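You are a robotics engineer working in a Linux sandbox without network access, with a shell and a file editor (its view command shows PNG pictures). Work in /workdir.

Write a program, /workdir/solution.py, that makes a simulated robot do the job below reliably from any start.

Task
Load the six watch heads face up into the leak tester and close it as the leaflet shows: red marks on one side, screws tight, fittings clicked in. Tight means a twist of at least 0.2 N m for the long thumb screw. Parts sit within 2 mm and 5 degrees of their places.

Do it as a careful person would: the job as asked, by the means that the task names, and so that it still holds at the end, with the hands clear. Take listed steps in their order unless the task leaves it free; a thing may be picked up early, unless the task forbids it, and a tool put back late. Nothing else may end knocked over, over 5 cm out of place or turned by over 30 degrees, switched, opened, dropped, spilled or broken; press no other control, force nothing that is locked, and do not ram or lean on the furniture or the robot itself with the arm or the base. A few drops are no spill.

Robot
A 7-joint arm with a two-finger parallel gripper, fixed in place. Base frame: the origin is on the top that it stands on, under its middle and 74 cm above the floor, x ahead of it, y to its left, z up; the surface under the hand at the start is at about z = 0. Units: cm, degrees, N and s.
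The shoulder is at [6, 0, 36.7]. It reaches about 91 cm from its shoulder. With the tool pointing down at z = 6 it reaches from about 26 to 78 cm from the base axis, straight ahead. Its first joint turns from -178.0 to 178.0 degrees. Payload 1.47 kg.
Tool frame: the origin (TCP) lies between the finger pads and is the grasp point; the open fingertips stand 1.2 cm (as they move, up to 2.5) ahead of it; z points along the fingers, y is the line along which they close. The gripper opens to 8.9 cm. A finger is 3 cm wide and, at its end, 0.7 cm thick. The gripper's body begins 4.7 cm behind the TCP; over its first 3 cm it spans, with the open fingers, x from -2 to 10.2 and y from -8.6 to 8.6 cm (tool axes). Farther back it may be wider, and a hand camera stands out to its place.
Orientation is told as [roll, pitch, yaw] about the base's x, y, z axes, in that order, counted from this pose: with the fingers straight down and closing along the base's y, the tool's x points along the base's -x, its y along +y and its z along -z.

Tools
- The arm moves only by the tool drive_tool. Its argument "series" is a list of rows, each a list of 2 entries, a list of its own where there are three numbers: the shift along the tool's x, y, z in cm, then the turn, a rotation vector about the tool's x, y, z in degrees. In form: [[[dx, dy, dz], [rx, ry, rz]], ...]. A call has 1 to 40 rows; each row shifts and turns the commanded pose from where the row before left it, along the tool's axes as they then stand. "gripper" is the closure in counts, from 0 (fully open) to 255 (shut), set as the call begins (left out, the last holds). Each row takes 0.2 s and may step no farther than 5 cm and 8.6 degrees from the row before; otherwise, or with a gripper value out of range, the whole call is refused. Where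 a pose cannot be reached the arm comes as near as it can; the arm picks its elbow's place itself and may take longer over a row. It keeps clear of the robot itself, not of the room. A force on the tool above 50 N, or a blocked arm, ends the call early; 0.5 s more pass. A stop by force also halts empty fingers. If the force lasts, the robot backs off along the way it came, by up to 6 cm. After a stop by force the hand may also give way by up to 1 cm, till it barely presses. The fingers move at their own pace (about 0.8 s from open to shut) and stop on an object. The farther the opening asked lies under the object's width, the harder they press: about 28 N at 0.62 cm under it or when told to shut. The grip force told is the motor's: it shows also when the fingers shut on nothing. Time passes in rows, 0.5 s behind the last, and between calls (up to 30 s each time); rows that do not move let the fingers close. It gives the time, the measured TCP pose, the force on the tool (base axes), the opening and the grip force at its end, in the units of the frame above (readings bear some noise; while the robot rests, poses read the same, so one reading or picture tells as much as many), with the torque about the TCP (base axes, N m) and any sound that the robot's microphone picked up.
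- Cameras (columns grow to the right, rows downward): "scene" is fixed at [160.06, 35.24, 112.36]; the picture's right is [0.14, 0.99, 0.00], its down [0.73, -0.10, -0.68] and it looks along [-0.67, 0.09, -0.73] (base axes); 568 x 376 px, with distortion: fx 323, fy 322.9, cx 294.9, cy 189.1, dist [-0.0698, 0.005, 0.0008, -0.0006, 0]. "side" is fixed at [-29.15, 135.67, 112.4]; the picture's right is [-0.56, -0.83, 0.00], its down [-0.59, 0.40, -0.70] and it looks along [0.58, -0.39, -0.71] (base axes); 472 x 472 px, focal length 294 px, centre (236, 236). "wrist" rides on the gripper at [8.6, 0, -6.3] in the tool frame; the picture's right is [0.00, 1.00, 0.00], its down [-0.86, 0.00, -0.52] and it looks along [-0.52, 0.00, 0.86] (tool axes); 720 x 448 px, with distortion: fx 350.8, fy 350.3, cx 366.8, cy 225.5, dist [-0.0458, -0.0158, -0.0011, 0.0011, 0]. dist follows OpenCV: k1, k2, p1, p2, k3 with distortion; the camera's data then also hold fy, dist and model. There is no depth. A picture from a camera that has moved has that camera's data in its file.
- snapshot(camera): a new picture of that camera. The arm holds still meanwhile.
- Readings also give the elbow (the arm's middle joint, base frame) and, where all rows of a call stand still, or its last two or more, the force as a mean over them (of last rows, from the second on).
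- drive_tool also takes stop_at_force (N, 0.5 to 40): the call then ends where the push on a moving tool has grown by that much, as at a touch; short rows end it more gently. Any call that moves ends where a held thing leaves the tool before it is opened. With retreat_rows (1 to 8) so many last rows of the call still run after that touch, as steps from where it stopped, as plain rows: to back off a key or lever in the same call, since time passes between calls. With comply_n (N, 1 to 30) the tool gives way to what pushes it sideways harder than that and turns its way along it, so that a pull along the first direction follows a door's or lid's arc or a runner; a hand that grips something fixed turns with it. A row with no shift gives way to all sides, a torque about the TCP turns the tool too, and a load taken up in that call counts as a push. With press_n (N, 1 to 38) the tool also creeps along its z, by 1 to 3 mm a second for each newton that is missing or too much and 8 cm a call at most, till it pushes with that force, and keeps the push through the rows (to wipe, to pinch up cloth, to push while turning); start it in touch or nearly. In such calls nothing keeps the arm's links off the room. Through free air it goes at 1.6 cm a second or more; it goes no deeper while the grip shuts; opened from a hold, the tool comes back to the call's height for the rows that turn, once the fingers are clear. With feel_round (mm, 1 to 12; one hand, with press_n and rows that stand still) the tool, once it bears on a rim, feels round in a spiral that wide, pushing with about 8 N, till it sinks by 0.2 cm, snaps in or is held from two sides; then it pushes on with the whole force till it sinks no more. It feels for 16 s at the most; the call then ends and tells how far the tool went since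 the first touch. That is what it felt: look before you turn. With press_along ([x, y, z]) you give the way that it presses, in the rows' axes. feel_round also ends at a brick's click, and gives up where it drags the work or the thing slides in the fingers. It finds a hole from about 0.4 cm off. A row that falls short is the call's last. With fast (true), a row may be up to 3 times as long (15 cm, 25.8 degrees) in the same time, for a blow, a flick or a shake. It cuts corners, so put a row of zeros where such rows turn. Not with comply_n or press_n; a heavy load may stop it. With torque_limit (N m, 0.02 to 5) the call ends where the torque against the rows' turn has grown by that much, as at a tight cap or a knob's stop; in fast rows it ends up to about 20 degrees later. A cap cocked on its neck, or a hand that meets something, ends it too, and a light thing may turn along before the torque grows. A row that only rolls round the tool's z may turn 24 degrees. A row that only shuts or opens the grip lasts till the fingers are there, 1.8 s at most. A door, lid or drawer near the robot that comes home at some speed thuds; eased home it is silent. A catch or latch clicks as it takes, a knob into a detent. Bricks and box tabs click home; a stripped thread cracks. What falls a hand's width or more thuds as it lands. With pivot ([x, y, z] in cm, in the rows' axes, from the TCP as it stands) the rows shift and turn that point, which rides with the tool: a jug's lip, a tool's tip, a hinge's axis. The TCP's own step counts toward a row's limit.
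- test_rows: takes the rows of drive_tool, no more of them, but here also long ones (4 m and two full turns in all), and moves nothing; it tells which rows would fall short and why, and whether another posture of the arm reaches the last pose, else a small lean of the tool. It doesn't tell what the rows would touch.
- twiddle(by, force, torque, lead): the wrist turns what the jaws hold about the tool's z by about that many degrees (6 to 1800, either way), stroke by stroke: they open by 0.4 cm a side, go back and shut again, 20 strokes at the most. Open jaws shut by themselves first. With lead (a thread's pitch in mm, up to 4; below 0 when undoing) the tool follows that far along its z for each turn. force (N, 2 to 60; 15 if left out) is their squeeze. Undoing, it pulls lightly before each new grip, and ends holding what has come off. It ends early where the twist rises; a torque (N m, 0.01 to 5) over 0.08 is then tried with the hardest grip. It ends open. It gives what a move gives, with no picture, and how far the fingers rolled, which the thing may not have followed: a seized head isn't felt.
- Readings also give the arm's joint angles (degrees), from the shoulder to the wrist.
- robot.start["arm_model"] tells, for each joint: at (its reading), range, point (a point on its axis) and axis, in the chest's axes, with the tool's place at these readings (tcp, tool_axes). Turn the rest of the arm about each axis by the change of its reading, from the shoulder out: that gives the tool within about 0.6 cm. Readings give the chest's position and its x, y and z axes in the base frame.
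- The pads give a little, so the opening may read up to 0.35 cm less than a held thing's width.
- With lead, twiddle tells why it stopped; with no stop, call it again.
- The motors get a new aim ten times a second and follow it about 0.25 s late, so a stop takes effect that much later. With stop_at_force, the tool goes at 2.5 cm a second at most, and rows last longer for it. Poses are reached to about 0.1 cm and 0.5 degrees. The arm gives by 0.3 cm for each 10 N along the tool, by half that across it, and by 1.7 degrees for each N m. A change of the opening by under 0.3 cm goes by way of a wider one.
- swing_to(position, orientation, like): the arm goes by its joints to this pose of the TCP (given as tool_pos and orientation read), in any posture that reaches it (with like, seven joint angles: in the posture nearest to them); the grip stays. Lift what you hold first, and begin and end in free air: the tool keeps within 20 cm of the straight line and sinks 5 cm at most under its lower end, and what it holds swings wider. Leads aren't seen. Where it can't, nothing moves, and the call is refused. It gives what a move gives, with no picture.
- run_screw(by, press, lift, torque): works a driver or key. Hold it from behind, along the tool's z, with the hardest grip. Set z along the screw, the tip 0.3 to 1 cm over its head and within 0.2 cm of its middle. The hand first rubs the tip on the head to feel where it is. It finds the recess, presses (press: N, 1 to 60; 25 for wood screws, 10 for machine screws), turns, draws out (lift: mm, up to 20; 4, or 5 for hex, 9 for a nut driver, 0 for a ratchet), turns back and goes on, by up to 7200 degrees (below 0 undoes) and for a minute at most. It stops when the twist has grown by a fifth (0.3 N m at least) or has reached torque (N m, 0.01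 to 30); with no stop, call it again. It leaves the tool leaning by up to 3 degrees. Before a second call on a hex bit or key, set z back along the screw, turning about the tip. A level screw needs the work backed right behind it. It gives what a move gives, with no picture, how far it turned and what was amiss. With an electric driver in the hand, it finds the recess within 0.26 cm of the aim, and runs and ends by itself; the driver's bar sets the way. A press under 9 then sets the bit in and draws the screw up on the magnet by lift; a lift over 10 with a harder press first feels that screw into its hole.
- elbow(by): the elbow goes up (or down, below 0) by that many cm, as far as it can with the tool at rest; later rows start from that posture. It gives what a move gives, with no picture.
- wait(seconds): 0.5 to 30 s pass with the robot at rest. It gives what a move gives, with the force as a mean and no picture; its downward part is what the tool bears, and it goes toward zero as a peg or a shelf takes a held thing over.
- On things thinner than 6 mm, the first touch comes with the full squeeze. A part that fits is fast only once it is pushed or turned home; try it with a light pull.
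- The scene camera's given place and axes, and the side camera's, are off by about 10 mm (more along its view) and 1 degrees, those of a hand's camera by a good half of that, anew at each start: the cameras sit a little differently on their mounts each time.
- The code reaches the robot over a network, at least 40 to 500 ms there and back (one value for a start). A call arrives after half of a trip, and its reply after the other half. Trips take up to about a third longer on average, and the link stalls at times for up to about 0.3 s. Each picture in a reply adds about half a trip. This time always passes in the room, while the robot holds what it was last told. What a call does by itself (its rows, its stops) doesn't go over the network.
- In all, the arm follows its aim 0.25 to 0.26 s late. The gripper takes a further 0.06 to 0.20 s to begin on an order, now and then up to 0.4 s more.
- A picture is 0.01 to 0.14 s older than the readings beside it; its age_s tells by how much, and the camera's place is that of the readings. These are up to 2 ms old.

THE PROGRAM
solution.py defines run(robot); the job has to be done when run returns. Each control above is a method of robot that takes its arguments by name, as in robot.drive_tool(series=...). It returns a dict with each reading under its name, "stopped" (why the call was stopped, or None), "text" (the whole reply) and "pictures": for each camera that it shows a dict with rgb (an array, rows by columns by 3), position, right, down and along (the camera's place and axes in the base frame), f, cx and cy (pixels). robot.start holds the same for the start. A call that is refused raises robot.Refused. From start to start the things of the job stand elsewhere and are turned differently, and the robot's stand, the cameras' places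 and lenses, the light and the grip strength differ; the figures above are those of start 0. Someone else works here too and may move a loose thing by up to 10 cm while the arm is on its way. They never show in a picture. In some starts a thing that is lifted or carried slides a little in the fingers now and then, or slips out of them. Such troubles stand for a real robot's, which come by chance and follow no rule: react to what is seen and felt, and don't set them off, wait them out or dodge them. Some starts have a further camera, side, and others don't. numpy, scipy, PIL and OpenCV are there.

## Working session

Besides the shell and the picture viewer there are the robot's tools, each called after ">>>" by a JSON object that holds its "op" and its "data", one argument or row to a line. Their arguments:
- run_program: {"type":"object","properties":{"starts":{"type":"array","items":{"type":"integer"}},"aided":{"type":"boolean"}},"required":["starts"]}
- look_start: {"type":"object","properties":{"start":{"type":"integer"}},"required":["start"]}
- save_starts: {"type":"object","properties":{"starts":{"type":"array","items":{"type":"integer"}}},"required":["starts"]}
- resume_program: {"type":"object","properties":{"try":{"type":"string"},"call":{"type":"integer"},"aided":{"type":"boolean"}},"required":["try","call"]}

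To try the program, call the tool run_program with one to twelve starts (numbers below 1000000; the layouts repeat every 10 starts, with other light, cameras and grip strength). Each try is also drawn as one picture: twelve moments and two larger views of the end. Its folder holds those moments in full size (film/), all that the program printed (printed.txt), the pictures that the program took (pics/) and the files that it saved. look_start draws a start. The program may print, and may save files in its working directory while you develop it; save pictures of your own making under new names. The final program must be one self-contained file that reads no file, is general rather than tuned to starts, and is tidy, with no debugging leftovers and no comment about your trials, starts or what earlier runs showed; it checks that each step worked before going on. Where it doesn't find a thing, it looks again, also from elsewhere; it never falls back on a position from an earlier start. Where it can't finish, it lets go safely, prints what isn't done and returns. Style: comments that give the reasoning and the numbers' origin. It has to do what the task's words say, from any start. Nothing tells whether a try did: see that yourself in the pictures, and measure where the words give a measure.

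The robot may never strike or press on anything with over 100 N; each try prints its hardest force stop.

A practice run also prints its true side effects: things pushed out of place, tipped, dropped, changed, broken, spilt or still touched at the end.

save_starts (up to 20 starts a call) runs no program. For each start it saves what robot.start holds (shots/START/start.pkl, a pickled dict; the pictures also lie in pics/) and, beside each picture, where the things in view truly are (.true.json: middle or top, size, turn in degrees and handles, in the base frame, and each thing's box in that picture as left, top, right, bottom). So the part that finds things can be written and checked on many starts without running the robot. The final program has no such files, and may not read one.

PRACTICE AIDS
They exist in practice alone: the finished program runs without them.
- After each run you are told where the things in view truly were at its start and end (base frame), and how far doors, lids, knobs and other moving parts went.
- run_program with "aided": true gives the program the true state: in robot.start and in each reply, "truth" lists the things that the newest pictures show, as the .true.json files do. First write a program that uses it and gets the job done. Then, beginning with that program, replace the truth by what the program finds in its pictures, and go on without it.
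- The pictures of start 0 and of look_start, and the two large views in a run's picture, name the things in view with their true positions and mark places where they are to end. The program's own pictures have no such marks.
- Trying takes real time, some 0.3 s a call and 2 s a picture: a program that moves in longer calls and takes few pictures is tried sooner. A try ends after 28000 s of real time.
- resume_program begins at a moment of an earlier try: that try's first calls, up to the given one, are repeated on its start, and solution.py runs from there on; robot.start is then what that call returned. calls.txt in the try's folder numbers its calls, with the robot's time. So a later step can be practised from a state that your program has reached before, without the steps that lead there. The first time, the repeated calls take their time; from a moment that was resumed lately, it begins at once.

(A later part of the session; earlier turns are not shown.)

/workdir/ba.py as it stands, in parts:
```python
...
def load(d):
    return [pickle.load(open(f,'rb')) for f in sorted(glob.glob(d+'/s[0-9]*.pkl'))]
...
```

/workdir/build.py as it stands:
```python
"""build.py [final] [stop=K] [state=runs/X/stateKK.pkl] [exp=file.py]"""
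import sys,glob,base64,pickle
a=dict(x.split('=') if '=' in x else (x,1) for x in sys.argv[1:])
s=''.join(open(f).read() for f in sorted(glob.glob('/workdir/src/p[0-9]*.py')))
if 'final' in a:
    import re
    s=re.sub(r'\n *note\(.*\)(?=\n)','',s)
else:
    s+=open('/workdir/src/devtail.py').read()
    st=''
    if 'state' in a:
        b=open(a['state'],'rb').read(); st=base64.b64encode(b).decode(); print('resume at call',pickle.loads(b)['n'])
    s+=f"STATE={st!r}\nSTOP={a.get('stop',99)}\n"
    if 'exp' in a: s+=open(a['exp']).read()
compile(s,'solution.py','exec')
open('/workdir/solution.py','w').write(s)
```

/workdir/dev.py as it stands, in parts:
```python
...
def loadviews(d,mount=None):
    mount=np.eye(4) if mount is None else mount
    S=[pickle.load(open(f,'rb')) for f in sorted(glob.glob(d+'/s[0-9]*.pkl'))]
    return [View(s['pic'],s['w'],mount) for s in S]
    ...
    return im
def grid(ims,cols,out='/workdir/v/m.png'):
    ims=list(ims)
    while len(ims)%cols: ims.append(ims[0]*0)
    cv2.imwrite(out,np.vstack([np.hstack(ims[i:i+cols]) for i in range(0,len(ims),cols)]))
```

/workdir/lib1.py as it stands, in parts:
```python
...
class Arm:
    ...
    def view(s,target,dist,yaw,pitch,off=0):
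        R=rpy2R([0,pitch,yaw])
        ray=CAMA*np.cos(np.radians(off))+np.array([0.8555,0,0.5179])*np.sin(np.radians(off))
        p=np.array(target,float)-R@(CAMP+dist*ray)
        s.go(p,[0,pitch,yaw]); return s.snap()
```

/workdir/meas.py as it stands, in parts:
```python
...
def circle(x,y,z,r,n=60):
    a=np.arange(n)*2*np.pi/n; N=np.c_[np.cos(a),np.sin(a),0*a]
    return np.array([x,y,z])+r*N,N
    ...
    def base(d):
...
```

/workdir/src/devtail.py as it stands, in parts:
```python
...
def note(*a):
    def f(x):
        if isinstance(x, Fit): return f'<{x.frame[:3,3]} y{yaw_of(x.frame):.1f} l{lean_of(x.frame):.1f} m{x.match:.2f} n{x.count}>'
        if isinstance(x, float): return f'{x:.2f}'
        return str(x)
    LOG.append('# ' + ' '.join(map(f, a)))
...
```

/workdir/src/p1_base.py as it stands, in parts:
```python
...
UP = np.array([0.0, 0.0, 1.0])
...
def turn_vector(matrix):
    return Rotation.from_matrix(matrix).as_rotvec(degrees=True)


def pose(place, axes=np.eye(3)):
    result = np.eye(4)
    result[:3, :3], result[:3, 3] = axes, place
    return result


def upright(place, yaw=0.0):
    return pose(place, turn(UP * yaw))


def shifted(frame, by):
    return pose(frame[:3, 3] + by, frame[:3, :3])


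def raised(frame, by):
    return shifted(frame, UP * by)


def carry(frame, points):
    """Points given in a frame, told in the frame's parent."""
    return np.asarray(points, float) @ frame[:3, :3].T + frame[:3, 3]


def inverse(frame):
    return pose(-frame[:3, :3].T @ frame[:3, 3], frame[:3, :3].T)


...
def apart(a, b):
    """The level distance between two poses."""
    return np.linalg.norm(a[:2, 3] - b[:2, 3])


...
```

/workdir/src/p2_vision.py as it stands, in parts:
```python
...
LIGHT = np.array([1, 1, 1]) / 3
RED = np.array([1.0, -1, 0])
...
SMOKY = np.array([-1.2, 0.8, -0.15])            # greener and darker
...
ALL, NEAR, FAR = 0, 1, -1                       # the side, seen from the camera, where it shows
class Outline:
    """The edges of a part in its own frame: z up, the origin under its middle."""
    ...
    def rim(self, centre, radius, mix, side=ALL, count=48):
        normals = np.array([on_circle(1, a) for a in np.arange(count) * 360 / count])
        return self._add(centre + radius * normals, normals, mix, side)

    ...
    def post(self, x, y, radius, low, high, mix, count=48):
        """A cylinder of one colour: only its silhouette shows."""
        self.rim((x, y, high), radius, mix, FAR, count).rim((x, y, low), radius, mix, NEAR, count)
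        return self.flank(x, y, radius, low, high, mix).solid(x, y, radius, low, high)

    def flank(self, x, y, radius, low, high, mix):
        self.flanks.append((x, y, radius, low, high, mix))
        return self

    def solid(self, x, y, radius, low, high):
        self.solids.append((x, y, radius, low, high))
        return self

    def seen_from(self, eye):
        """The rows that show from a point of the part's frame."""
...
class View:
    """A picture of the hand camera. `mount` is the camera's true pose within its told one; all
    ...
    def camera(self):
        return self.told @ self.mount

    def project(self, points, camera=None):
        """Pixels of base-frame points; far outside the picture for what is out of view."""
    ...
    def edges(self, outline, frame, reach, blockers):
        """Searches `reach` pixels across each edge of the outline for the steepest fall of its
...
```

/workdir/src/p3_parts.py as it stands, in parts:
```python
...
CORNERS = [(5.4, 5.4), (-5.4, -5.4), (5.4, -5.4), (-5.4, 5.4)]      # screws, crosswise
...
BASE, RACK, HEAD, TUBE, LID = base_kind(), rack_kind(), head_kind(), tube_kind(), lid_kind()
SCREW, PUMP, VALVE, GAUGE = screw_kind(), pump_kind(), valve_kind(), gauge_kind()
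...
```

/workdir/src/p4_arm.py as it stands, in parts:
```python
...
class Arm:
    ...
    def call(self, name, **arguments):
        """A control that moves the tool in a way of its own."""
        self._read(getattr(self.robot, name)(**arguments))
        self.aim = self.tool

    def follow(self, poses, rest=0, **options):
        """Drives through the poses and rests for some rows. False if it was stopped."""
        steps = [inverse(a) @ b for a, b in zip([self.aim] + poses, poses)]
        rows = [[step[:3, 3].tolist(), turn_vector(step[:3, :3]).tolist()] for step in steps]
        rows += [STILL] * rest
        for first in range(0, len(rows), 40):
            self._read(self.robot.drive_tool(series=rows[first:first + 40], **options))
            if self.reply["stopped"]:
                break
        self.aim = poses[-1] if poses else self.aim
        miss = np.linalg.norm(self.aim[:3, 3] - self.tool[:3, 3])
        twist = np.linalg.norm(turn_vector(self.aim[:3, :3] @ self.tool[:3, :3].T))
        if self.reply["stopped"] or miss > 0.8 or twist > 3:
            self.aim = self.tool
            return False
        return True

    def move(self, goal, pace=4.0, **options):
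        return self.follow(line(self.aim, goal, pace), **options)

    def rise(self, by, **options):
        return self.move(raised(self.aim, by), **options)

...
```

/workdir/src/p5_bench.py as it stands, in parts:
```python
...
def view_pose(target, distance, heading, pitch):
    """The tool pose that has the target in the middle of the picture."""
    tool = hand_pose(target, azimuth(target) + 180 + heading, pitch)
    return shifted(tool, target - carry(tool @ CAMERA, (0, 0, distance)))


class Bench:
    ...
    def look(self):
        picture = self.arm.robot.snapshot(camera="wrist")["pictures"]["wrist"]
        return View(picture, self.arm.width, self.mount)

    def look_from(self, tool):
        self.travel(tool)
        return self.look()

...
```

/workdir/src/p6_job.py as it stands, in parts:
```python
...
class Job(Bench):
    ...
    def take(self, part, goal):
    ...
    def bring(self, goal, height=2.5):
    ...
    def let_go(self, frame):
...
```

```bash
cd /workdir; python3 - <<'E'
p='/workdir/src/p4_arm.py'
s=open(p).read()
s=s.replace('''        self.aim = poses[-1] if poses else self.aim
        miss = np.linalg.norm(self.aim[:3, 3] - self.tool[:3, 3])
        twist = np.linalg.norm(turn_vector(self.aim[:3, :3] @ self.tool[:3, :3].T))
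        if self.reply["stopped"] or miss > 0.8 or twist > 3:
            self.aim = self.tool
            return False
        return True
''','''        start, self.aim = self.aim, poses[-1] if poses else self.aim
        if self.reply["stopped"] and poses:     # the aim is left on the rows' line, by the tool
            way = self.aim[:3, 3] - start[:3, 3]
            share = (self.aim[:3, 3] - self.tool[:3, 3]) @ way / (way @ way + 1e-9)
            self.aim = shifted(self.aim, -share * way)
        miss = np.linalg.norm(self.aim[:3, 3] - self.tool[:3, 3])
        twist = np.linalg.norm(turn_vector(self.aim[:3, :3] @ self.tool[:3, :3].T))
        if miss > 0.8 or twist > 3:
            self.aim = self.tool
            return False
        return not self.reply["stopped"]
''')
open(p,'w').write(s)
E
cat > e1.py <<'E'
def experiment(job):
    arm=job.arm
    for ci in (0,1):
        goal=job.base.frame@pose((*CORNERS[ci],7.2))
        part=min((p for p in job.parts if p.kind is SCREW and not p.fitted),key=lambda p:apart(p.frame,goal))
        job.take(part,goal); goal=job.bring(goal,1.0)
        tool=goal@inverse(job.in_hand)
        arm.move(raised(tool,-1),0.15,stop_at_force=4)
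        note('tip',(inverse(goal)@arm.tool@job.in_hand)[:3,3])
        arm.move(raised(tool,-6.5),0.3,stop_at_force=4)
        note('tip',(inverse(goal)@arm.tool@job.in_hand)[:3,3])
        job.look()
        if ci==0:
            job.let_go(arm.tool@job.in_hand)
        else:
            for k in range(4):
                arm.call('twiddle',by=720,lead=1.0,torque=0.25)
                note('tip',(inverse(goal)@arm.tool@job.in_hand)[:3,3]); job.look()
            arm.rise(5,gripper=0,rest=2); job.look()
E
python3 build.py stop=12 state=runs/009_start2/state12.pkl exp=e1.py
```

```text
resume at call 171
```

>>> {"op": "resume_program", "data": {
  "try": "009_start2",
  "call": 171,
  "aided": true
}}

```text
start 2: the program ran to its end; ended at 568 s after 38 calls; force stops 0; side effects: none; picture: runs/010_start2/film.png
truly, at the start (base frame, cm): round watch rack middle [0.7, -46.5, 1.8], turned 1.0 degrees; round watch rack middle [15.1, -46.3, 1.8], turned 1.0 degrees; clear chamber tube middle [15.9, -31.7, 3.1], turned 1.0 degrees; blue chamber lid middle [0.3, -31.9, 2.2], turned 1.0 degrees; sealed watch head middle [51.8, -50.7, 1.5], turned 68.0 degrees; sealed watch head middle [59.3, -51.1, 1.5], turned 91.0 degrees; sealed watch head middle [66.7, -51.4, 1.5], turned 114.0 degrees; sealed watch head middle [52.1, -43.8, 1.5], turned 137.0 degrees; sealed watch head middle [59.5, -44.1, 1.5], turned 160.0 degrees; sealed watch head middle [67.0, -44.4, 1.5], turned -177.0 degrees; long thumb screw middle [51.8, -29.0, 4.4], turned -2.0 degrees; long thumb screw middle [57.4, -29.3, 4.4], turned -2.0 degrees; long thumb screw middle [63.0, -29.5, 4.4], turned -2.0 degrees; long thumb screw middle [68.6, -29.7, 4.4], turned -2.0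 degrees; pressure gauge middle [59.9, -36.4, 2.4], turned -2.0 degrees; red bleed valve middle [52.4, -36.1, 2.3], turned -2.0 degrees
truly, at the end (base frame, cm): round watch rack middle [33.9, -36.0, 4.2], turned 0.0 degrees; round watch rack middle [33.9, -36.0, 2.4], turned 0.0 degrees; clear chamber tube middle [33.9, -35.9, 3.7], turned 1.0 degrees; blue chamber lid middle [33.9, -36.1, 7.7], turned -1.0 degrees; sealed watch head middle [31.4, -37.5, 2.0], turned -3.0 degrees; sealed watch head middle [34.0, -33.1, 3.8], turned 50.0 degrees; sealed watch head middle [36.3, -37.4, 3.8], turned 121.0 degrees; sealed watch head middle [33.9, -33.2, 2.0], turned 116.0 degrees; sealed watch head middle [36.4, -37.5, 2.0], turned 168.0 degrees; sealed watch head middle [31.5, -37.3, 3.8], turned 125.0 degrees; long thumb screw middle [39.6, -30.6, 6.4], turned -15.0 degrees; long thumb screw middle [28.5, -41.4, 5.1], turned -120.0 degrees; long thumb screw middle [63.0, -29.5, 4.4], turned -2.0 degrees; long thumb screw middle [68.6, -29.7, 4.4], turned -2.0 degrees; pressure gauge middle [59.9, -36.4, 2.4], turned -2.0 degrees; red bleed valve middle [52.4, -36.1, 2.3], turned -2.0 degrees
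```

```bash
cd /workdir; d=$(ls -d runs/* | tail -1); echo $d; cut -c1-420 $d/log.txt | grep -v snap
```

```text
runs/010_start2
172 drive {n9} t325 p[51.87,-28.94,15.39] o[0.1,0.1,149.8] F[0.2,-0.3,0.0] T[0.01,-0.02,-0.02] w8.89 q[-49,28,18,111,-13,43,7] 
# spot thumb screw <[ 51.74 -29.05   0.8 ] y-0.0 l0.0 m1.00 n53> [ 0.   -0.04  0.  ]
174 drive {n1,g147} t327 p[51.85,-28.95,15.39] o[0.1,0.1,149.8] F[0.1,-0.7,0.4] T[-0.03,0.02,-0.02] w3.79 q[-49,28,18,111,-13,43,7] 
175 drive {n1} t329 p[51.78,-28.83,11.75] o[0.1,0.0,149.8] F[0.9,0.4,-1.5] T[-0.03,-0.02,0.04] w3.79 q[-48,32,16,112,-14,38,8] 
176 drive {n6,sf6} t331 p[51.86,-29.02,9.18] o[0.1,0.1,149.8] F[0.5,-1.1,0.4] T[0.01,0.0,0.0] w3.79 q[-47,36,15,111,-16,35,8] 
177 drive {n1,g255} t332 p[51.85,-29.05,9.17] o[0.1,0.1,149.8] F[0.2,-0.3,-0.2] T[0.0,-0.02,-0.01] w2.58 q[-47,36,15,111,-16,35,8] 
# in hand [-0.11  0.   -0.12] 2.58
178 drive {n8} t335 p[51.7,-29.03,16.28] o[0.1,0.0,149.8] F[0.4,-0.5,0.4] T[0.0,-0.01,0.0] w2.58 q[-48,27,17,111,-11,44,6] 
179 drive {n7} t337 p[39.41,-30.5,16.5] o[0.1,0.1,139.5] F[0.2,-0.4,-0.4] T[-0.04,0.0,0.0] w2.58 q[-56,12,14,132,-5,36,2] 
# held <[ 39.29 -30.44   8.17] y-10.3 l0.7 m1.00 n32> [-0.05  0.03  0.04] [ 0.4   0.68 -0.  ]
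181 drive {n14,sf4} t341 p[39.5,-30.64,14.58] o[-0.1,0.3,139.5] F[0.4,0.1,0.5] T[0.0,-0.01,0.01] w2.58 q[-56,15,13,132,-6,33,2] 
# tip [ 0.08  0.05 -0.99]
182 drive {n19,sf4} t345 p[39.46,-30.65,10.65] o[0.0,0.2,139.5] F[-0.3,0.5,0.9] T[-0.01,0.11,-0.02] w2.58 q[-57,21,13,132,-10,27,6] stopped in row 15: the force on the tool changed by as much as was asked; the commanded pose now lies on the rows line,as far along as the tool got
# tip [ 0.03  0.03 -4.92]
184 drive {n1,g147} t347 p[39.49,-30.67,10.64] o[0.0,0.2,139.5] F[0.5,0.9,-0.7] T[-0.01,0.01,-0.02] w3.76 q[-57,21,13,132,-10,27,6] 
185 drive {n3} t348 p[39.4,-30.56,13.07] o[0.0,0.2,139.5] F[-0.6,-0.2,0.7] T[0.02,0.02,-0.03] w3.76 q[-57,17,14,133,-8,31,4] 
186 drive {n4,g0} t350 p[39.42,-30.57,17.13] o[0.0,0.4,139.5] F[0.9,-1.5,-0.2] T[0.01,0.01,-0.01] w8.89 q[-58,11,16,132,-5,37,2] 
# placed <[ 39.23 -30.72   2.18] y-10.3 l1.4 m1.00 n53> [-0.14 -0.14 -0.1 ] [-1.29  0.86  0.  ]
188 drive {n8} t355 p[57.14,-29.35,15.17] o[0.1,0.4,149.6] F[0.1,-1.3,0.3] T[-0.01,0.0,-0.03] w8.89 q[-44,36,17,98,-14,47,9] 
# spot thumb screw <[ 57.36 -29.28   0.8 ] y-0.0 l0.0 m0.96 n53> [ 0.01 -0.03  0.  ]
190 drive {n1,g147} t357 p[57.14,-29.34,15.21] o[0.1,0.4,149.6] F[-0.6,-0.6,0.0] T[0.03,-0.02,-0.01] w3.73 q[-44,36,17,98,-14,47,9] 
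191 drive {n1} t359 p[57.25,-29.38,11.6] o[0.1,0.2,149.6] F[0.3,-0.2,0.1] T[0.0,0.03,0.02] w3.73 q[-43,40,16,98,-15,44,10] 
192 drive {n6,sf6} t361 p[57.48,-29.39,9.28] o[0.1,0.2,149.6] F[-0.4,0.2,-0.8] T[-0.03,-0.02,0.0] w3.73 q[-43,43,15,97,-15,41,10] 
193 drive {n1,g255} t363 p[57.49,-29.4,9.32] o[0.1,0.2,149.6] F[0.2,-0.2,0.5] T[-0.04,0.01,0.01] w2.53 q[-43,43,15,97,-15,41,10] 
# in hand [-0.2   0.    0.03] 2.53
194 drive {n8} t366 p[57.36,-29.28,16.33] o[0.1,0.2,149.6] F[-0.9,0.1,-0.1] T[0.02,0.03,0.02] w2.53 q[-44,35,16,98,-13,49,9] 
195 drive {n12} t369 p[28.6,-41.37,16.67] o[0.1,0.4,119.4] F[-0.5,-0.8,-0.2] T[0.03,-0.01,0.01] w2.53 q[-67,14,5,128,-2,37,1] 
# held <[ 28.52 -41.36   7.92] y-30.2 l0.6 m0.56 n32> [ 0.06 -0.03 -0.25] [ 0.42  0.72 -0.  ]
197 drive {n14,sf4} t373 p[28.55,-41.48,14.74] o[0.1,0.3,119.4] F[0.0,0.0,0.7] T[-0.02,0.0,0.0] w2.53 q[-66,17,5,128,-3,34,1] 
# tip [-0.12  0.01 -0.98]
198 drive {n19,sf4} t377 p[28.64,-41.52,11.31] o[0.1,0.3,119.4] F[1.5,-0.6,0.7] T[0.06,0.03,0.02] w2.53 q[-68,22,6,128,-5,30,3] stopped in row 14: the force on the tool changed by as much as was asked; the commanded pose now lies on the rows line,as far along as the tool got
# tip [-0.03  0.02 -4.41]
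200 twidd {by: 720,lead: 1.0,torque: 0.25} t418 p[28.56,-41.33,11.23] o[-0.6,0.1,-61.4] F[0.1,0.5,-0.2] T[0.03,0.04,0.01] w3.82 q[-12,34,-49,126,42,38,151] fingers rolled: 720.0 | strokes: 5
# tip [ 0.06 -0.1  -4.49]
202 twidd {by: 720,lead: 1.0,torque: 0.25} t468 p[28.55,-41.39,10.99] o[0.5,0.4,-61.5] F[0.1,0.0,-0.1] T[0.02,-0.02,0.01] w3.82 q[-9,37,-52,125,47,42,147] fingers rolled: 720.0 | strokes: 5
# tip [ 0.13  0.01 -4.73]
204 twidd {by: 720,lead: 1.0,torque: 0.25} t518 p[28.5,-41.4,10.82] o[1.1,0.1,-61.4] F[0.4,-0.3,0.0] T[-0.04,0.01,0.0] w3.82 q[-9,38,-53,125,49,42,146] fingers rolled: 720.0 | strokes: 5
# tip [ 0.18  0.03 -4.9 ]
206 twidd {by: 720,lead: 1.0,torque: 0.25} t565 p[28.48,-41.43,10.76] o[-0.2,-1.6,62.1] F[-0.4,0.2,-0.4] T[0.01,0.01,0.02] w3.82 q[-30,27,-32,126,28,34,35] fingers rolled: 474.0 | strokes: 5 | stopped: the twist at the wrist rose to the torque asked for
# tip [-0.05  0.39 -4.95]
208 drive {n4,g0} t567 p[28.54,-41.26,15.78] o[-0.3,-1.5,62.2] F[-0.4,0.7,-0.8] T[0.0,0.01,-0.01] w8.86 q[-25,20,-37,127,21,40,41] 
```

```bash
cd /workdir; cat > sv.py <<'E'
import sys,pickle,cv2,numpy as np,glob
# sv.py run cols scale crop(l,t,r,b or -) numbers...
d=glob.glob('/workdir/runs/%03d_*'%int(sys.argv[1]))[0]; cols=int(sys.argv[2]); sc=float(sys.argv[3]); crop=sys.argv[4]
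ims=[]
for n in sys.argv[5:]:
    im=pickle.load(open(f'{d}/s{int(n):04d}.pkl','rb'))['pic']['rgb'][:,:,::-1]
    if crop!='-':
        l,t,r,b=map(int,crop.split(',')); im=im[t:b,l:r]
    im=cv2.resize(im,None,fx=sc,fy=sc,interpolation=cv2.INTER_CUBIC if sc>1 else cv2.INTER_AREA).copy()
    cv2.putText(im,n,(4,16),0,.55,(0,255,255),2); ims.append(im)
while len(ims)%cols: ims.append(ims[0]*0)
cv2.imwrite('/workdir/v/m.png',np.vstack([np.hstack(ims[i:i+cols]) for i in range(0,len(ims),cols)]))
E
python3 sv.py 10 4 0.95 170,60,570,448 180 183 187 196 199 201 205 209
```

```text
(no output)
```

View /workdir/v/m.png

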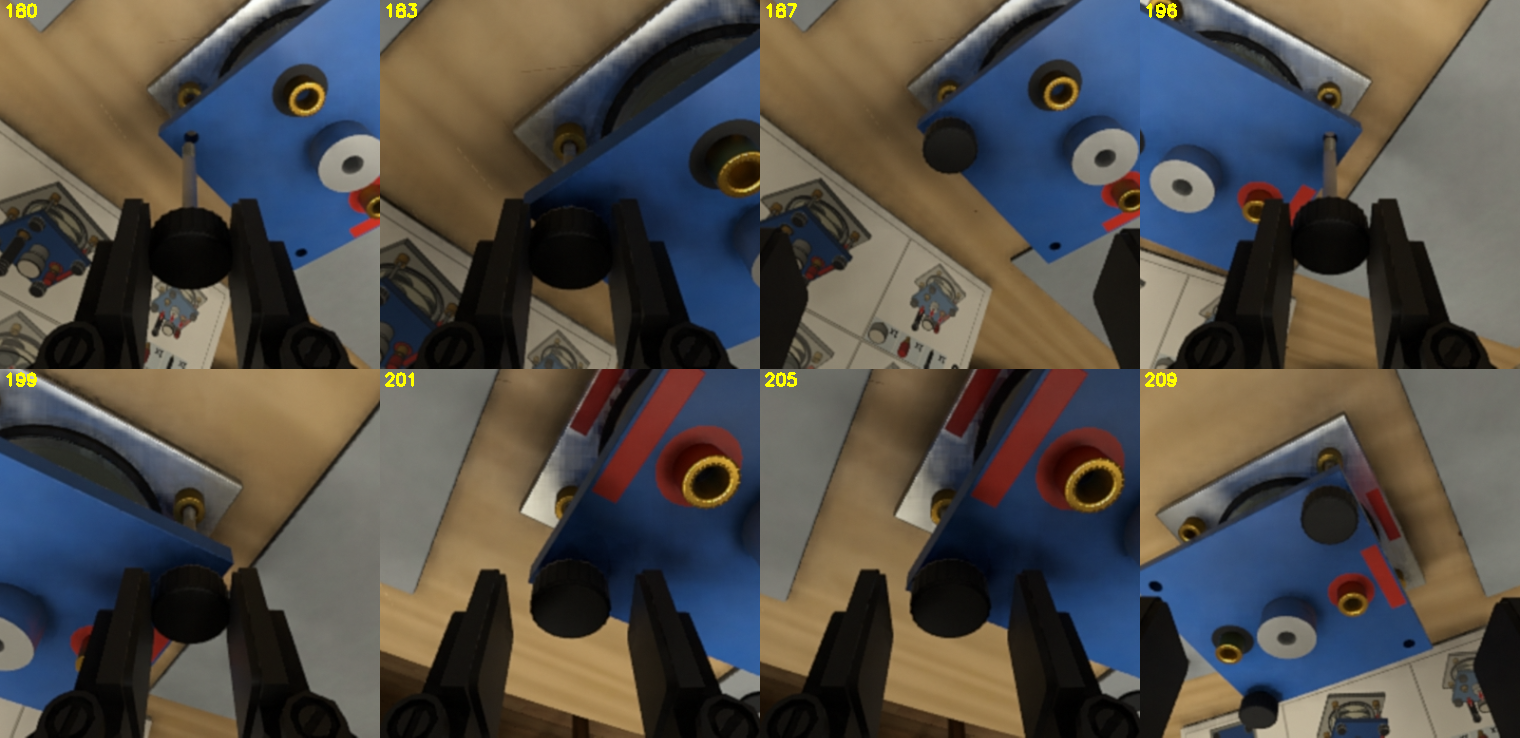

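```bash
cd /workdir; cat > e2.py <<'E'
def experiment(job):
    arm=job.arm
    lid=[p for p in job.parts if p.kind is LID][0]
    for kind,x,top in ((PUMP,4,2.6),(VALVE,-4,2.6),(GAUGE,0,3.2)):
        goal=lid.frame@pose((x,0,top))
        part=[p for p in job.parts if p.kind is kind][0]
        job.take(part,goal); job.look(); arm.rise(3,pace=0.5); job.look(); goal=job.bring(goal,1.5)
        tool=goal@inverse(job.in_hand)
        arm.move(raised(tool,-2.5),0.15,stop_at_force=4)
        note('tip',(inverse(goal)@arm.tool@job.in_hand)[:3,3])
        job.look()
        for f in (10,20,30):
            arm.move(raised(tool,-2.5),0.1,stop_at_force=f)
            note('tip',(inverse(goal)@arm.tool@job.in_hand)[:3,3])
        arm.move(raised(arm.aim,0.6),0.1,stop_at_force=4)
        note('tip',(inverse(goal)@arm.tool@job.in_hand)[:3,3])
        job.look()
        job.let_go(arm.tool@job.in_hand)
    c=lid.frame[:3,3]+UP*2
    for h in (0,90,-90):
        job.look_from(view_pose(c,26,h,-10))
E
python3 build.py stop=12 state=runs/009_start2/state12.pkl exp=e2.py
```

```text
resume at call 171
```

>>> {"op": "resume_program", "data": {
  "try": "009_start2",
  "call": 171,
  "aided": true
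}}

```text
start 2: the program ran to its end; ended at 467 s after 75 calls; force stops 0; side effects: none; picture: runs/011_start2/film.png
truly, at the start (base frame, cm): round watch rack middle [0.7, -46.5, 1.8], turned 1.0 degrees; round watch rack middle [15.1, -46.3, 1.8], turned 1.0 degrees; clear chamber tube middle [15.9, -31.7, 3.1], turned 1.0 degrees; blue chamber lid middle [0.3, -31.9, 2.2], turned 1.0 degrees; sealed watch head middle [51.8, -50.7, 1.5], turned 68.0 degrees; sealed watch head middle [59.3, -51.1, 1.5], turned 91.0 degrees; sealed watch head middle [66.7, -51.4, 1.5], turned 114.0 degrees; sealed watch head middle [52.1, -43.8, 1.5], turned 137.0 degrees; sealed watch head middle [59.5, -44.1, 1.5], turned 160.0 degrees; sealed watch head middle [67.0, -44.4, 1.5], turned -177.0 degrees; long thumb screw middle [51.8, -29.0, 4.4], turned -2.0 degrees; long thumb screw middle [57.4, -29.3, 4.4], turned -2.0 degrees; long thumb screw middle [63.0, -29.5, 4.4], turned -2.0 degrees; long thumb screw middle [68.6, -29.7, 4.4], turned -2.0 degrees; pressure gauge middle [59.9, -36.4, 2.4], turned -2.0 degrees; red bleed valve middle [52.4, -36.1, 2.3], turned -2.0 degrees
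truly, at the end (base frame, cm): clear chamber tube middle [34.1, -36.0, 3.7], turned 1.0 degrees; blue chamber lid middle [34.2, -36.0, 7.2], turned 1.0 degrees; long thumb screw middle [51.8, -29.0, 4.4], turned -2.0 degrees; long thumb screw middle [57.4, -29.3, 4.4], turned -2.0 degrees; long thumb screw middle [63.0, -29.5, 4.4], turned -2.0 degrees; long thumb screw middle [68.6, -29.7, 4.4], turned -2.0 degrees; pressure gauge middle [38.7, -40.2, 8.8], turned 80.0 degrees; red bleed valve middle [30.2, -36.1, 8.9], turned -14.0 degrees; black hand pump middle [38.2, -35.9, 11.5], turned -6.0 degrees; leak tester base middle [34.0, -36.0, 1.2], turned 0.0 degrees; chamber parts board middle [7.8, -38.6, 0.3], turned 1.0 degrees; leak tester leaflet middle [40.9, -9.5, 13.3], turned 3.0 degrees; fittings board middle [59.7, -40.9, 3.2], turned -2.0 degrees
```

```bash
cd /workdir; cat > lg.sh <<'E'
# lg.sh [run] : compact log
d=$(ls -d /workdir/runs/${1:-}* | tail -1); echo $d
sed -e 's/ T\[[^]]*\]//' -e 's/ q\[[^]]*\]//' -e 's/ t[0-9]* p/ p/' -e 's/the force on the tool changed by as much as was asked; the commanded pose now lies on the rows line,as far along as the tool got/SF/' $d/log.txt
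E
sh lg.sh | grep -v 'n1,g\|n1} ' | cut -c1-200
```

```text
/workdir/runs/011_start2
172 drive {n13} p[67.57,-36.85,15.73] o[0.2,10.2,149.7] F[-0.8,0.0,0.0] w8.89 
173 snap
# spot hand pump <[ 67.35 -36.74   0.8 ] y-0.0 l0.0 m0.53 n66> [ 0.02 -0.02  0.  ]
176 drive {n6,sf6} p[67.83,-37.01,9.49] o[0.2,10.2,149.7] F[-0.2,-0.6,0.1] w3.61 
# in hand [-0.21  0.   -0.04] 2.36
178 snap
179 drive {n7} p[67.73,-37.07,12.58] o[0.2,10.2,149.7] F[0.0,-0.1,-0.3] w2.36 
180 snap
181 drive {n3} p[67.65,-37.04,15.05] o[0.2,10.2,149.7] F[-0.5,-0.5,-0.8] w2.36 
182 drive {n12} p[38.41,-36.45,18.6] o[0.4,10.4,129.7] F[0.4,0.1,0.4] w2.36 
183 snap
# held <[ 38.71 -36.87  10.32] y-20.1 l4.2 m0.43 n68> [ 0.92 -0.5   0.41] [-2.02 -3.45  0.01]
184 drive {n27,sf4} p[38.4,-36.36,17.42] o[0.4,10.4,129.7] F[-0.8,0.0,0.2] w2.36 stopped in row 9: SF
# tip [0.03 0.05 0.51]
185 snap
186 drive {n31,sf10} p[38.46,-36.49,17.41] o[0.4,10.4,129.7] F[0.1,0.0,0.3] w2.36 stopped in row 9: SF
# tip [ 0.13 -0.05  0.5 ]
187 drive {n31,sf20} p[38.72,-36.84,17.38] o[0.1,11.2,129.6] F[-0.1,0.9,1.3] w2.36 stopped in row 16: SF
# tip [ 0.62 -0.31  0.46]
188 drive {n30,sf30} p[39.31,-37.48,15.83] o[0.0,12.7,129.6] F[2.5,-4.0,20.3] w2.31 
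# tip [ 1.6  -0.81 -1.1 ]
189 drive {n6,sf4} p[38.82,-36.9,14.98] o[0.1,11.4,129.7] F[0.0,0.7,1.0] w2.31 stopped in row 6: SF
# tip [ 0.76 -0.35 -1.94]
190 snap
192 drive {n3} p[38.79,-36.93,17.42] o[0.1,11.4,129.6] F[0.2,-0.2,1.0] w3.63 
193 drive {n4,g0} p[38.91,-37.02,21.38] o[0.1,11.3,129.6] F[-0.8,-0.8,-0.6] w8.88 
194 snap
# placed <[ 39.32 -37.49   7.72] y-20.0 l1.9 m0.16 n68> [ 1.04 -0.58  1.43] [-0.39 -0.62  0.  ]
195 drive {n8} p[51.74,-35.53,10.75] o[-0.3,-1.3,140.0] F[0.8,0.3,-0.3] w8.88 
196 snap
# spot bleed valve <[ 52.33 -36.08   0.8 ] y-0.0 l0.0 m1.00 n54> [-0.02 -0.02  0.  ]
199 drive {n6,sf6} p[52.35,-35.95,4.84] o[0.1,-0.3,140.0] F[0.4,0.2,-0.3] w2.93 
# in hand [ 0.12  0.   -0.09] 1.75
201 snap
202 drive {n7} p[52.28,-35.84,7.77] o[0.1,-0.3,140.0] F[-0.1,1.3,0.3] w1.75 
203 snap
204 drive {n3} p[52.28,-35.87,10.32] o[0.1,-0.4,140.0] F[-0.5,0.4,-0.6] w1.75 
205 drive {n13} p[29.97,-35.75,13.53] o[0.2,-0.6,130.0] F[0.4,-0.3,-0.2] w1.75 
206 snap
# held <[ 29.96 -35.79   9.49] y-10.0 l0.0 m0.50 n28> [-0.06  0.05 -0.07] [-0.05 -0.06  0.  ]
207 drive {n27,sf4} p[29.89,-35.8,12.04] o[0.2,-0.6,130.0] F[-0.3,0.0,-0.2] w1.75 stopped in row 13: SF
# tip [-0.06  0.14 -0.17]
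208 snap
209 drive {n24,sf10} p[29.87,-35.79,11.88] o[0.2,-0.7,130.0] F[-0.5,1.8,0.3] w1.75 stopped in row 7: SF
# tip [-0.09  0.16 -0.33]
210 drive {n22,sf20} p[30.14,-36.08,10.68] o[0.3,0.2,130.1] F[-1.1,4.6,19.5] w1.75 heard: snap
# tip [ 0.27 -0.13 -1.53]
211 drive {n11,sf30} p[30.09,-36.08,9.73] o[0.1,0.2,130.2] F[1.0,0.9,20.4] w1.69 
# tip [ 0.23 -0.13 -2.48]
212 drive {n6,sf4} p[30.06,-36.04,9.75] o[0.0,0.2,130.2] F[-0.6,0.4,2.4] w1.69 stopped in row 4: SF
# tip [ 0.2  -0.09 -2.46]
213 snap
215 drive {n3} p[30.14,-36.01,12.15] o[0.0,0.2,130.3] F[-0.4,-0.3,-0.1] w3.0 
216 drive {n4,g0} p[30.11,-36.02,16.25] o[0.1,0.3,130.2] F[0.5,-0.2,-0.2] w8.89 
217 snap
# placed <[ 30.36 -36.25   6.57] y-9.8 l0.9 m0.13 n55> [ 0.23 -0.07  0.83] [ 0.7  -0.36 -0.01]
218 drive {n13} p[60.23,-36.36,11.13] o[-0.3,0.3,120.3] F[0.2,-0.8,0.6] w8.89 
219 snap
# spot pressure gauge <[ 59.77 -36.31   0.8 ] y-0.0 l0.0 m0.56 n72> [-0.08  0.07  0.  ]
222 drive {n6,sf6} p[60.01,-36.42,5.26] o[-0.3,0.4,120.3] F[0.2,0.2,-0.6] w5.4 
# in hand [-0.23  0.    0.22] 4.11
224 snap
225 drive {n7} p[60.0,-36.48,8.22] o[-0.3,0.4,120.3] F[0.0,0.3,-0.7] w4.11 
226 snap
227 drive {n3} p[59.97,-36.43,10.75] o[-0.3,0.4,120.3] F[0.5,-0.7,-0.3] w4.11 
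228 drive {n14} p[34.39,-36.15,14.84] o[-0.3,0.9,140.5] F[-1.5,0.8,-1.0] w4.11 
229 snap
# held <[ 34.12 -35.91  10.42] y20.1 l2.4 m0.51 n49> [-0.09  0.19  0.08] [2.46 1.44 0.01]
230 drive {n27,sf4} p[34.32,-36.31,13.28] o[-0.3,0.9,140.4] F[0.1,-0.4,-0.7] w4.11 stopped in row 11: SF
# tip [ 0.18 -0.25 -0.01]
231 snap
232 drive {n25,sf10} p[34.29,-36.28,13.28] o[-0.3,0.8,140.4] F[-0.6,0.9,1.1] w4.11 stopped in row 6: SF
# tip [ 0.15 -0.2  -0.01]
233 drive {n25,sf20} p[34.56,-36.6,13.18] o[-0.2,1.3,140.5] F[-0.6,0.6,1.6] w4.11 stopped in row 13: SF
# tip [ 0.31 -0.63 -0.11]
234 drive {n24,sf30} p[34.87,-37.02,12.88] o[-0.6,2.2,141.0] F[-3.0,2.1,2.5] w4.11 stopped in row 22: SF
# tip [ 0.52 -1.18 -0.41]
235 drive {n6,sf4} p[34.94,-37.02,13.41] o[-0.4,2.2,141.0] F[-1.9,1.1,-2.2] w4.11 
# tip [ 0.57 -1.21  0.12]
236 snap
238 drive {n3} p[34.98,-37.01,15.8] o[-0.4,2.3,141.0] F[0.6,0.1,0.3] w5.43 
239 drive {n4,g0} p[34.85,-37.18,20.01] o[-0.4,2.3,141.0] F[-0.1,-0.2,0.0] w8.9 
240 snap
# placed <[ 34.75 -37.     8.93] y20.7 l1.4 m0.19 n72> [-0.17  0.03  0.02] [0.19 1.53 0.04]
241 drive {n6} p[38.6,-41.96,22.36] o[0.4,-9.8,127.9] F[0.1,-0.2,1.1] w8.9 
242 snap
243 drive {n15} p[40.05,-31.39,22.43] o[0.1,-10.1,-142.2] F[-0.5,0.0,-0.6] w8.9 
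244 snap
245 drive {n26} p[28.13,-40.64,22.3] o[0.0,-9.9,37.8] F[0.4,-0.2,0.8] w8.9 
246 snap
```

```bash
cd /workdir; python3 sv.py 11 5 1.0 215,60,515,400 173 180 183 185 194 196 203 206 208 217 219 226 229 231 240
```

```text
(no output)
```

View /workdir/v/m.png

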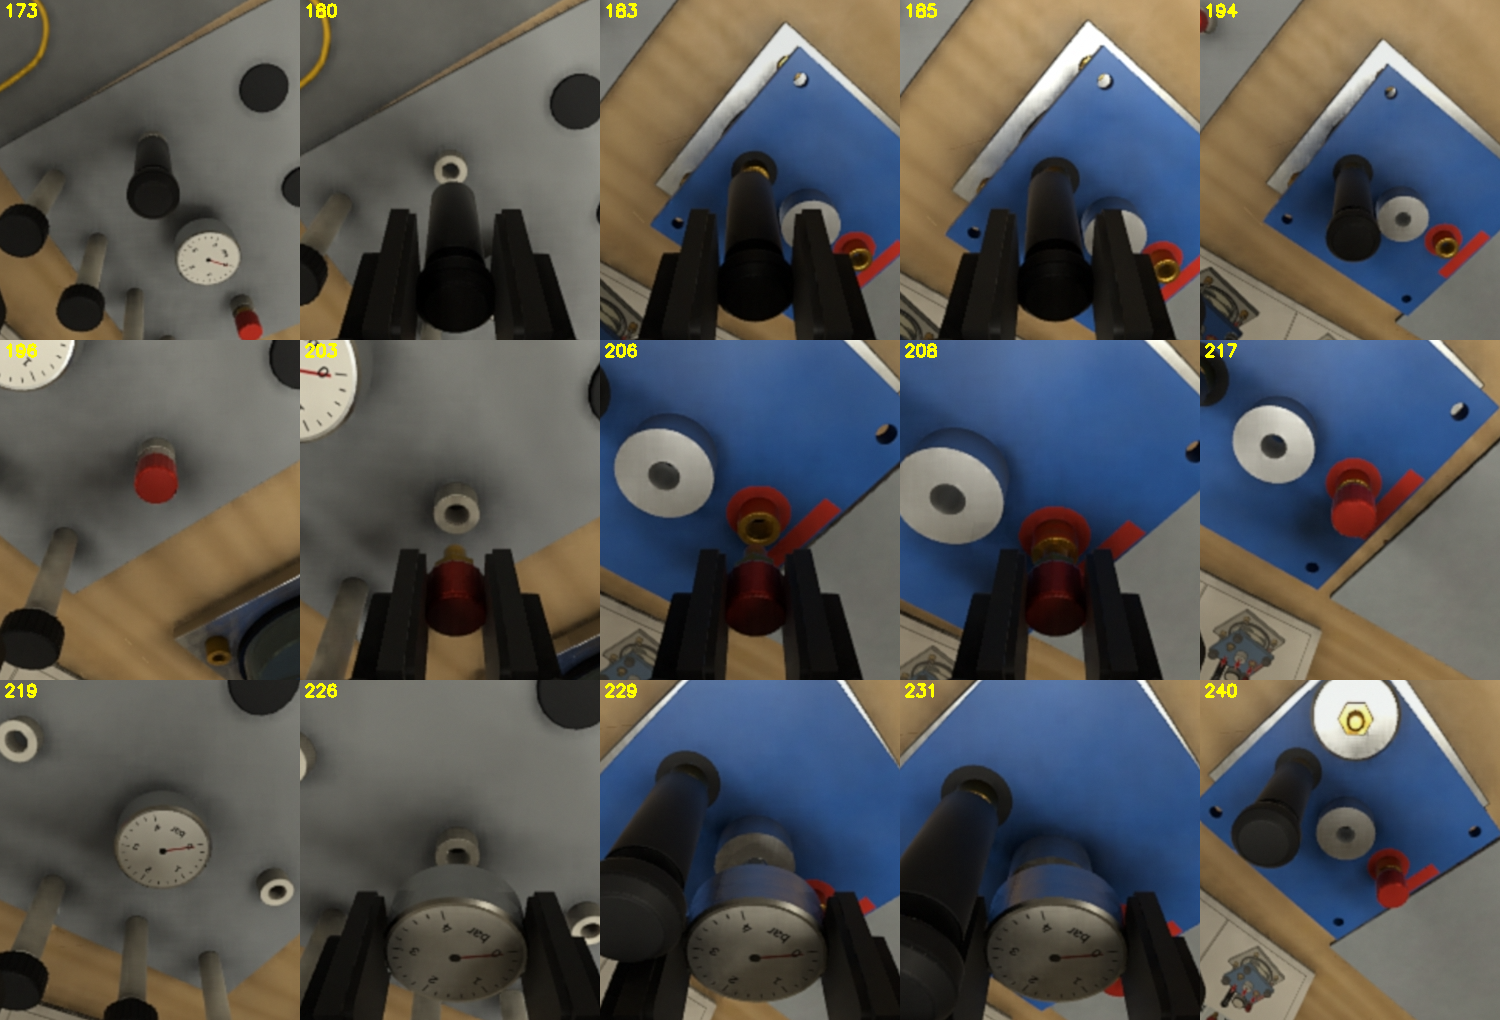

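```bash
cd /workdir; cat >> dev.py <<'E'
def rundir(n): return glob.glob('/workdir/runs/%03d_*'%n)[0]
def state(n,k=None):
    return pickle.load(open(sorted(glob.glob(rundir(n)+'/state%s.pkl'%('*' if k is None else '%02d'%k)))[-1],'rb'))
def rv(n,i,mount=None):
    s=pickle.load(open(f'{rundir(n)}/s{i:04d}.pkl','rb')); return View(s['pic'],s['w'],state(n)['st']['mount'] if mount is None else mount)
def zoom(view,items,sc=4,size=360,gain=1.0,centre=None):
    v=View(view.lens,view.width,view.mount)
    c=view.project(np.array([items[0][1][:3,3]+UP*1 if centre is None else centre]))[0]
    M=np.array([[sc,0,size/2-sc*c[0]],[0,sc,size/2-sc*c[1]]])
    im=cv2.warpAffine((255*(view.rgb[:,:,::-1]/255)**(1/gain)).astype(np.uint8),M,(size,size),flags=cv2.INTER_CUBIC)
    for o,fr in items:
        rows=o.seen_from(carry(inverse(fr),view.camera[:3,3])); q=view.project(carry(fr,rows[:,:3]))
        for p in (q-c)*sc+size/2:
            if abs(p).max()<5000: cv2.circle(im,(int(round(p[0])),int(round(p[1]))),1,(255,0,255),-1)
        pts,seen,ac,n=view.edges(o,fr,2,())
        for p in (seen-c)*sc+size/2: cv2.circle(im,(int(round(p[0])),int(round(p[1]))),1,(0,255,0),-1)
    return im
E
cat > t6.py <<'E'
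from dev import *
M=state(9)['st']['mount']
V=loadviews('runs/005_start2',M)
E=Outline()
ims=[]
for p,zc,vs,sc in (((67.33,-36.72,.8),4.5,[V[22],V[23],V[27],rv(11,173)],3.3),((51.74,-29.03,.8),4.5,[V[26],V[28],V[29],rv(10,173)],3.3),((59.85,-36.38,.8),2,[V[22],V[25],V[28],rv(11,219)],3.3)):
    for v in vs: ims.append(zoom(v,[(E,upright(p))],sc,380,1.8,np.array(p)+UP*zc))
grid(ims,4)
E
python3 t6.py
```

```text
(no output)
```

View /workdir/v/m.png

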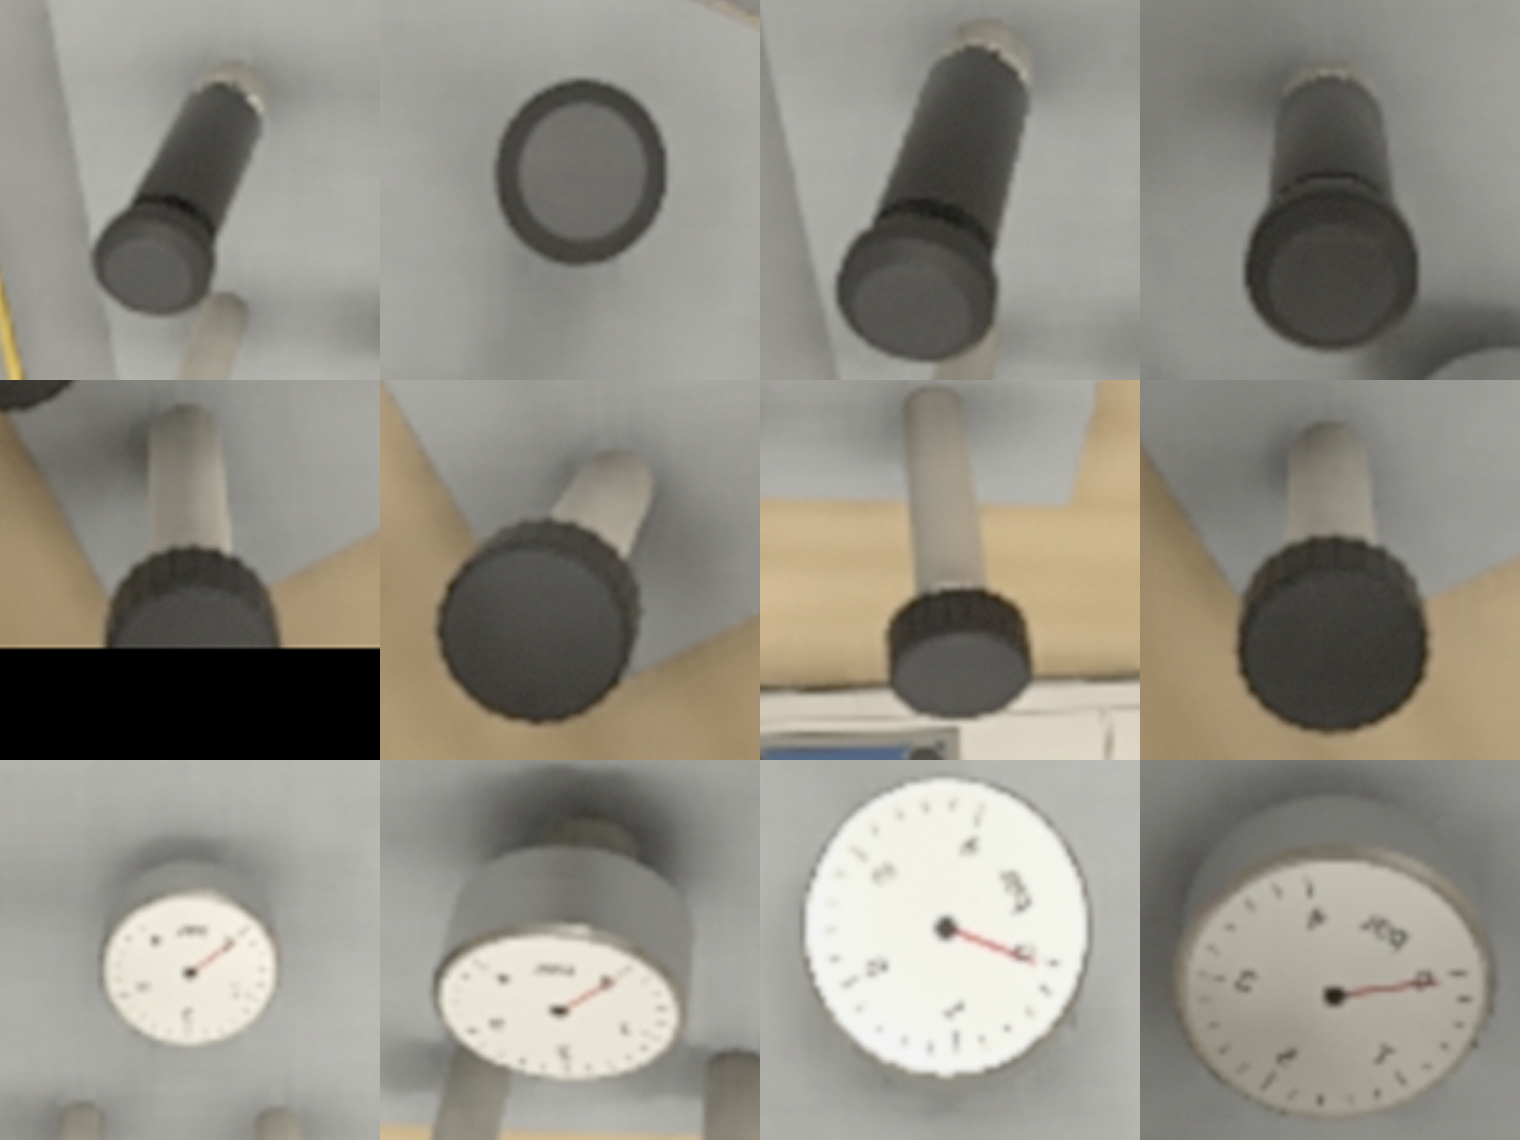

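```bash
cd /workdir; cat > t7.py <<'E'
from dev import *
from scipy.optimize import least_squares
M=state(9)['st']['mount']
V=loadviews('runs/005_start2',M)
def dims(make,p0,items,reaches=(5,3,2,2)):
    # items: list of (xyz, views); xy free
    p=np.r_[p0,np.zeros(2*len(items))]; n=len(p0)
    def rows(p,i,v):
        fr=upright(np.array(items[i][0])+np.r_[p[n+2*i:n+2*i+2],0]); return make(*p[:n]),fr
    for reach in reaches:
        obs=[]
        for i,(xyz,vs) in enumerate(items):
            for v in vs:
                o,fr=rows(p,i,v); pts,seen,ac,cnt=v.edges(o,fr,reach,())
                eye=carry(inverse(fr),v.camera[:3,3]); base=o.seen_from(eye)[:,:3]
                # numerical derivative of each point wrt params by nearest neighbour
                D=[]
                for k in range(n):
                    q=p[:n].copy(); q[k]+=1e-4; b=make(*q).seen_from(eye)[:,:3]
                    j=np.argmin(np.linalg.norm(pts[:,None]-b[None],axis=2),axis=1) if len(pts) else []
                    d=(b[j]-pts)/1e-4; d[np.abs(d).max(1)>5]=0; D.append(d)
                obs.append((i,v,pts,np.array(D),seen,ac,cnt))
        p1=p.copy()
        def res(x):
            out=[]
            for i,v,pts,D,seen,ac,cnt in obs:
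                P=pts+np.tensordot(x[:n]-p1[:n],D,1)+np.array(items[i][0])+np.r_[x[n+2*i:n+2*i+2],0]
                out.append(np.sum((v.project(P)-seen)*ac,1))
            return np.r_[np.concatenate(out),(x[:n]-p0)*.5]
        r=least_squares(res,p,loss='cauchy',f_scale=0.5); p=r.x
    print('dims',p[:n],'xy',p[n:],'match',np.sum(abs(r.fun)<1)/sum(o[6] for o in obs),'rms',np.median(abs(r.fun)))
VS=[V[i] for i in range(21,30)]
heads=[((52.03,-43.76,1.05),VS+[rv(9,38)]),((51.72,-50.78,1.05),VS+[rv(9,53)]),((59.5,-44.11,1.05),VS+[rv(9,68)])]
dims(lambda a,b,z,r1,z1,r0,z0:Outline().rim((0,0,z),a,RED).rim((0,0,z),b,-RED).rim((0,0,z1),r1,-LIGHT,FAR).rim((0,0,z0),r0,-LIGHT,NEAR),[1.69,1.455,.97,1.925,.83,1.925,.05],heads)
dims(lambda r,lo,hi:Outline().post(0,0,r,lo,hi,-LIGHT),[1.26,6,7],[((51.74,-29.03,.8),VS+[rv(10,173)]),((57.36,-29.26,.8),VS+[rv(10,189)])])
dims(lambda r,lo,hi:Outline().post(0,0,r,lo,hi,RED),[.86,1.5,2.8],[((52.34,-36.08,.8),VS+[rv(11,196)])])
dims(lambda r,z,r2,z2,rb,lo:Outline().rim((0,0,z),r,-LIGHT,FAR).rim((0,0,lo),rb,-LIGHT,NEAR).flank(0,0,rb,lo,6.3,-LIGHT).flank(0,0,r,7.1,7.6,-LIGHT).rim((0,0,z2),r2,LIGHT,NEAR).solid(0,0,r,7.1,7.6),[1.18,7.6,.9,7.9,.95,1.5],[((67.33,-36.72,.8),VS+[rv(11,173)])])
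dims(lambda r,z,r2,z2:Outline().rim((0,0,z),r,LIGHT,count=72).rim((0,0,z2),r2,-LIGHT,count=16),[1.98,3.12,.17,3.2],[((59.85,-36.38,.8),VS+[rv(11,219)])])
dims(lambda ro,ri,h,z0:Outline().rim((0,0,z0),ri,-SMOKY,FAR,120).rim((0,0,z0),ro,SMOKY,NEAR,120).rim((0,0,h),ro,SMOKY,FAR,120).rim((0,0,h),ri,-SMOKY,NEAR,120).flank(0,0,ro,0,5,SMOKY),[5.6,5.25,5,0],[((15.83,-31.73,.6),[V[i] for i in (0,2,3,15,17,20)]+[rv(9,143)])])
E
python3 t7.py
```

```text
dims [1.683 1.466 0.961 1.921 0.833 1.928 0.055] xy [-0.009 -0.016 -0.001  0.001  0.014  0.008] match 0.9870391705069125 rms 0.2464901108646454
dims [1.262 6.014 6.993] xy [ 0.014 -0.009  0.001 -0.021] match 0.9938195302843016 rms 0.16844969923305822
dims [0.854 1.505 2.807] xy [-0.002  0.002] match 0.9583333333333334 rms 0.21625948973684067
dims [1.178 7.578 0.854 7.801 0.98  1.184] xy [ 0.024 -0.007] match 0.8876560332871013 rms 0.1936198453257662
dims [1.975 3.134 0.145 3.183] xy [-0.001 -0.026] match 0.7795454545454545 rms 0.44428928222747754
dims [5.602 5.195 4.958 0.015] xy [0.014 0.003] match 0.8665018541409147 rms 0.1866872473108585
```

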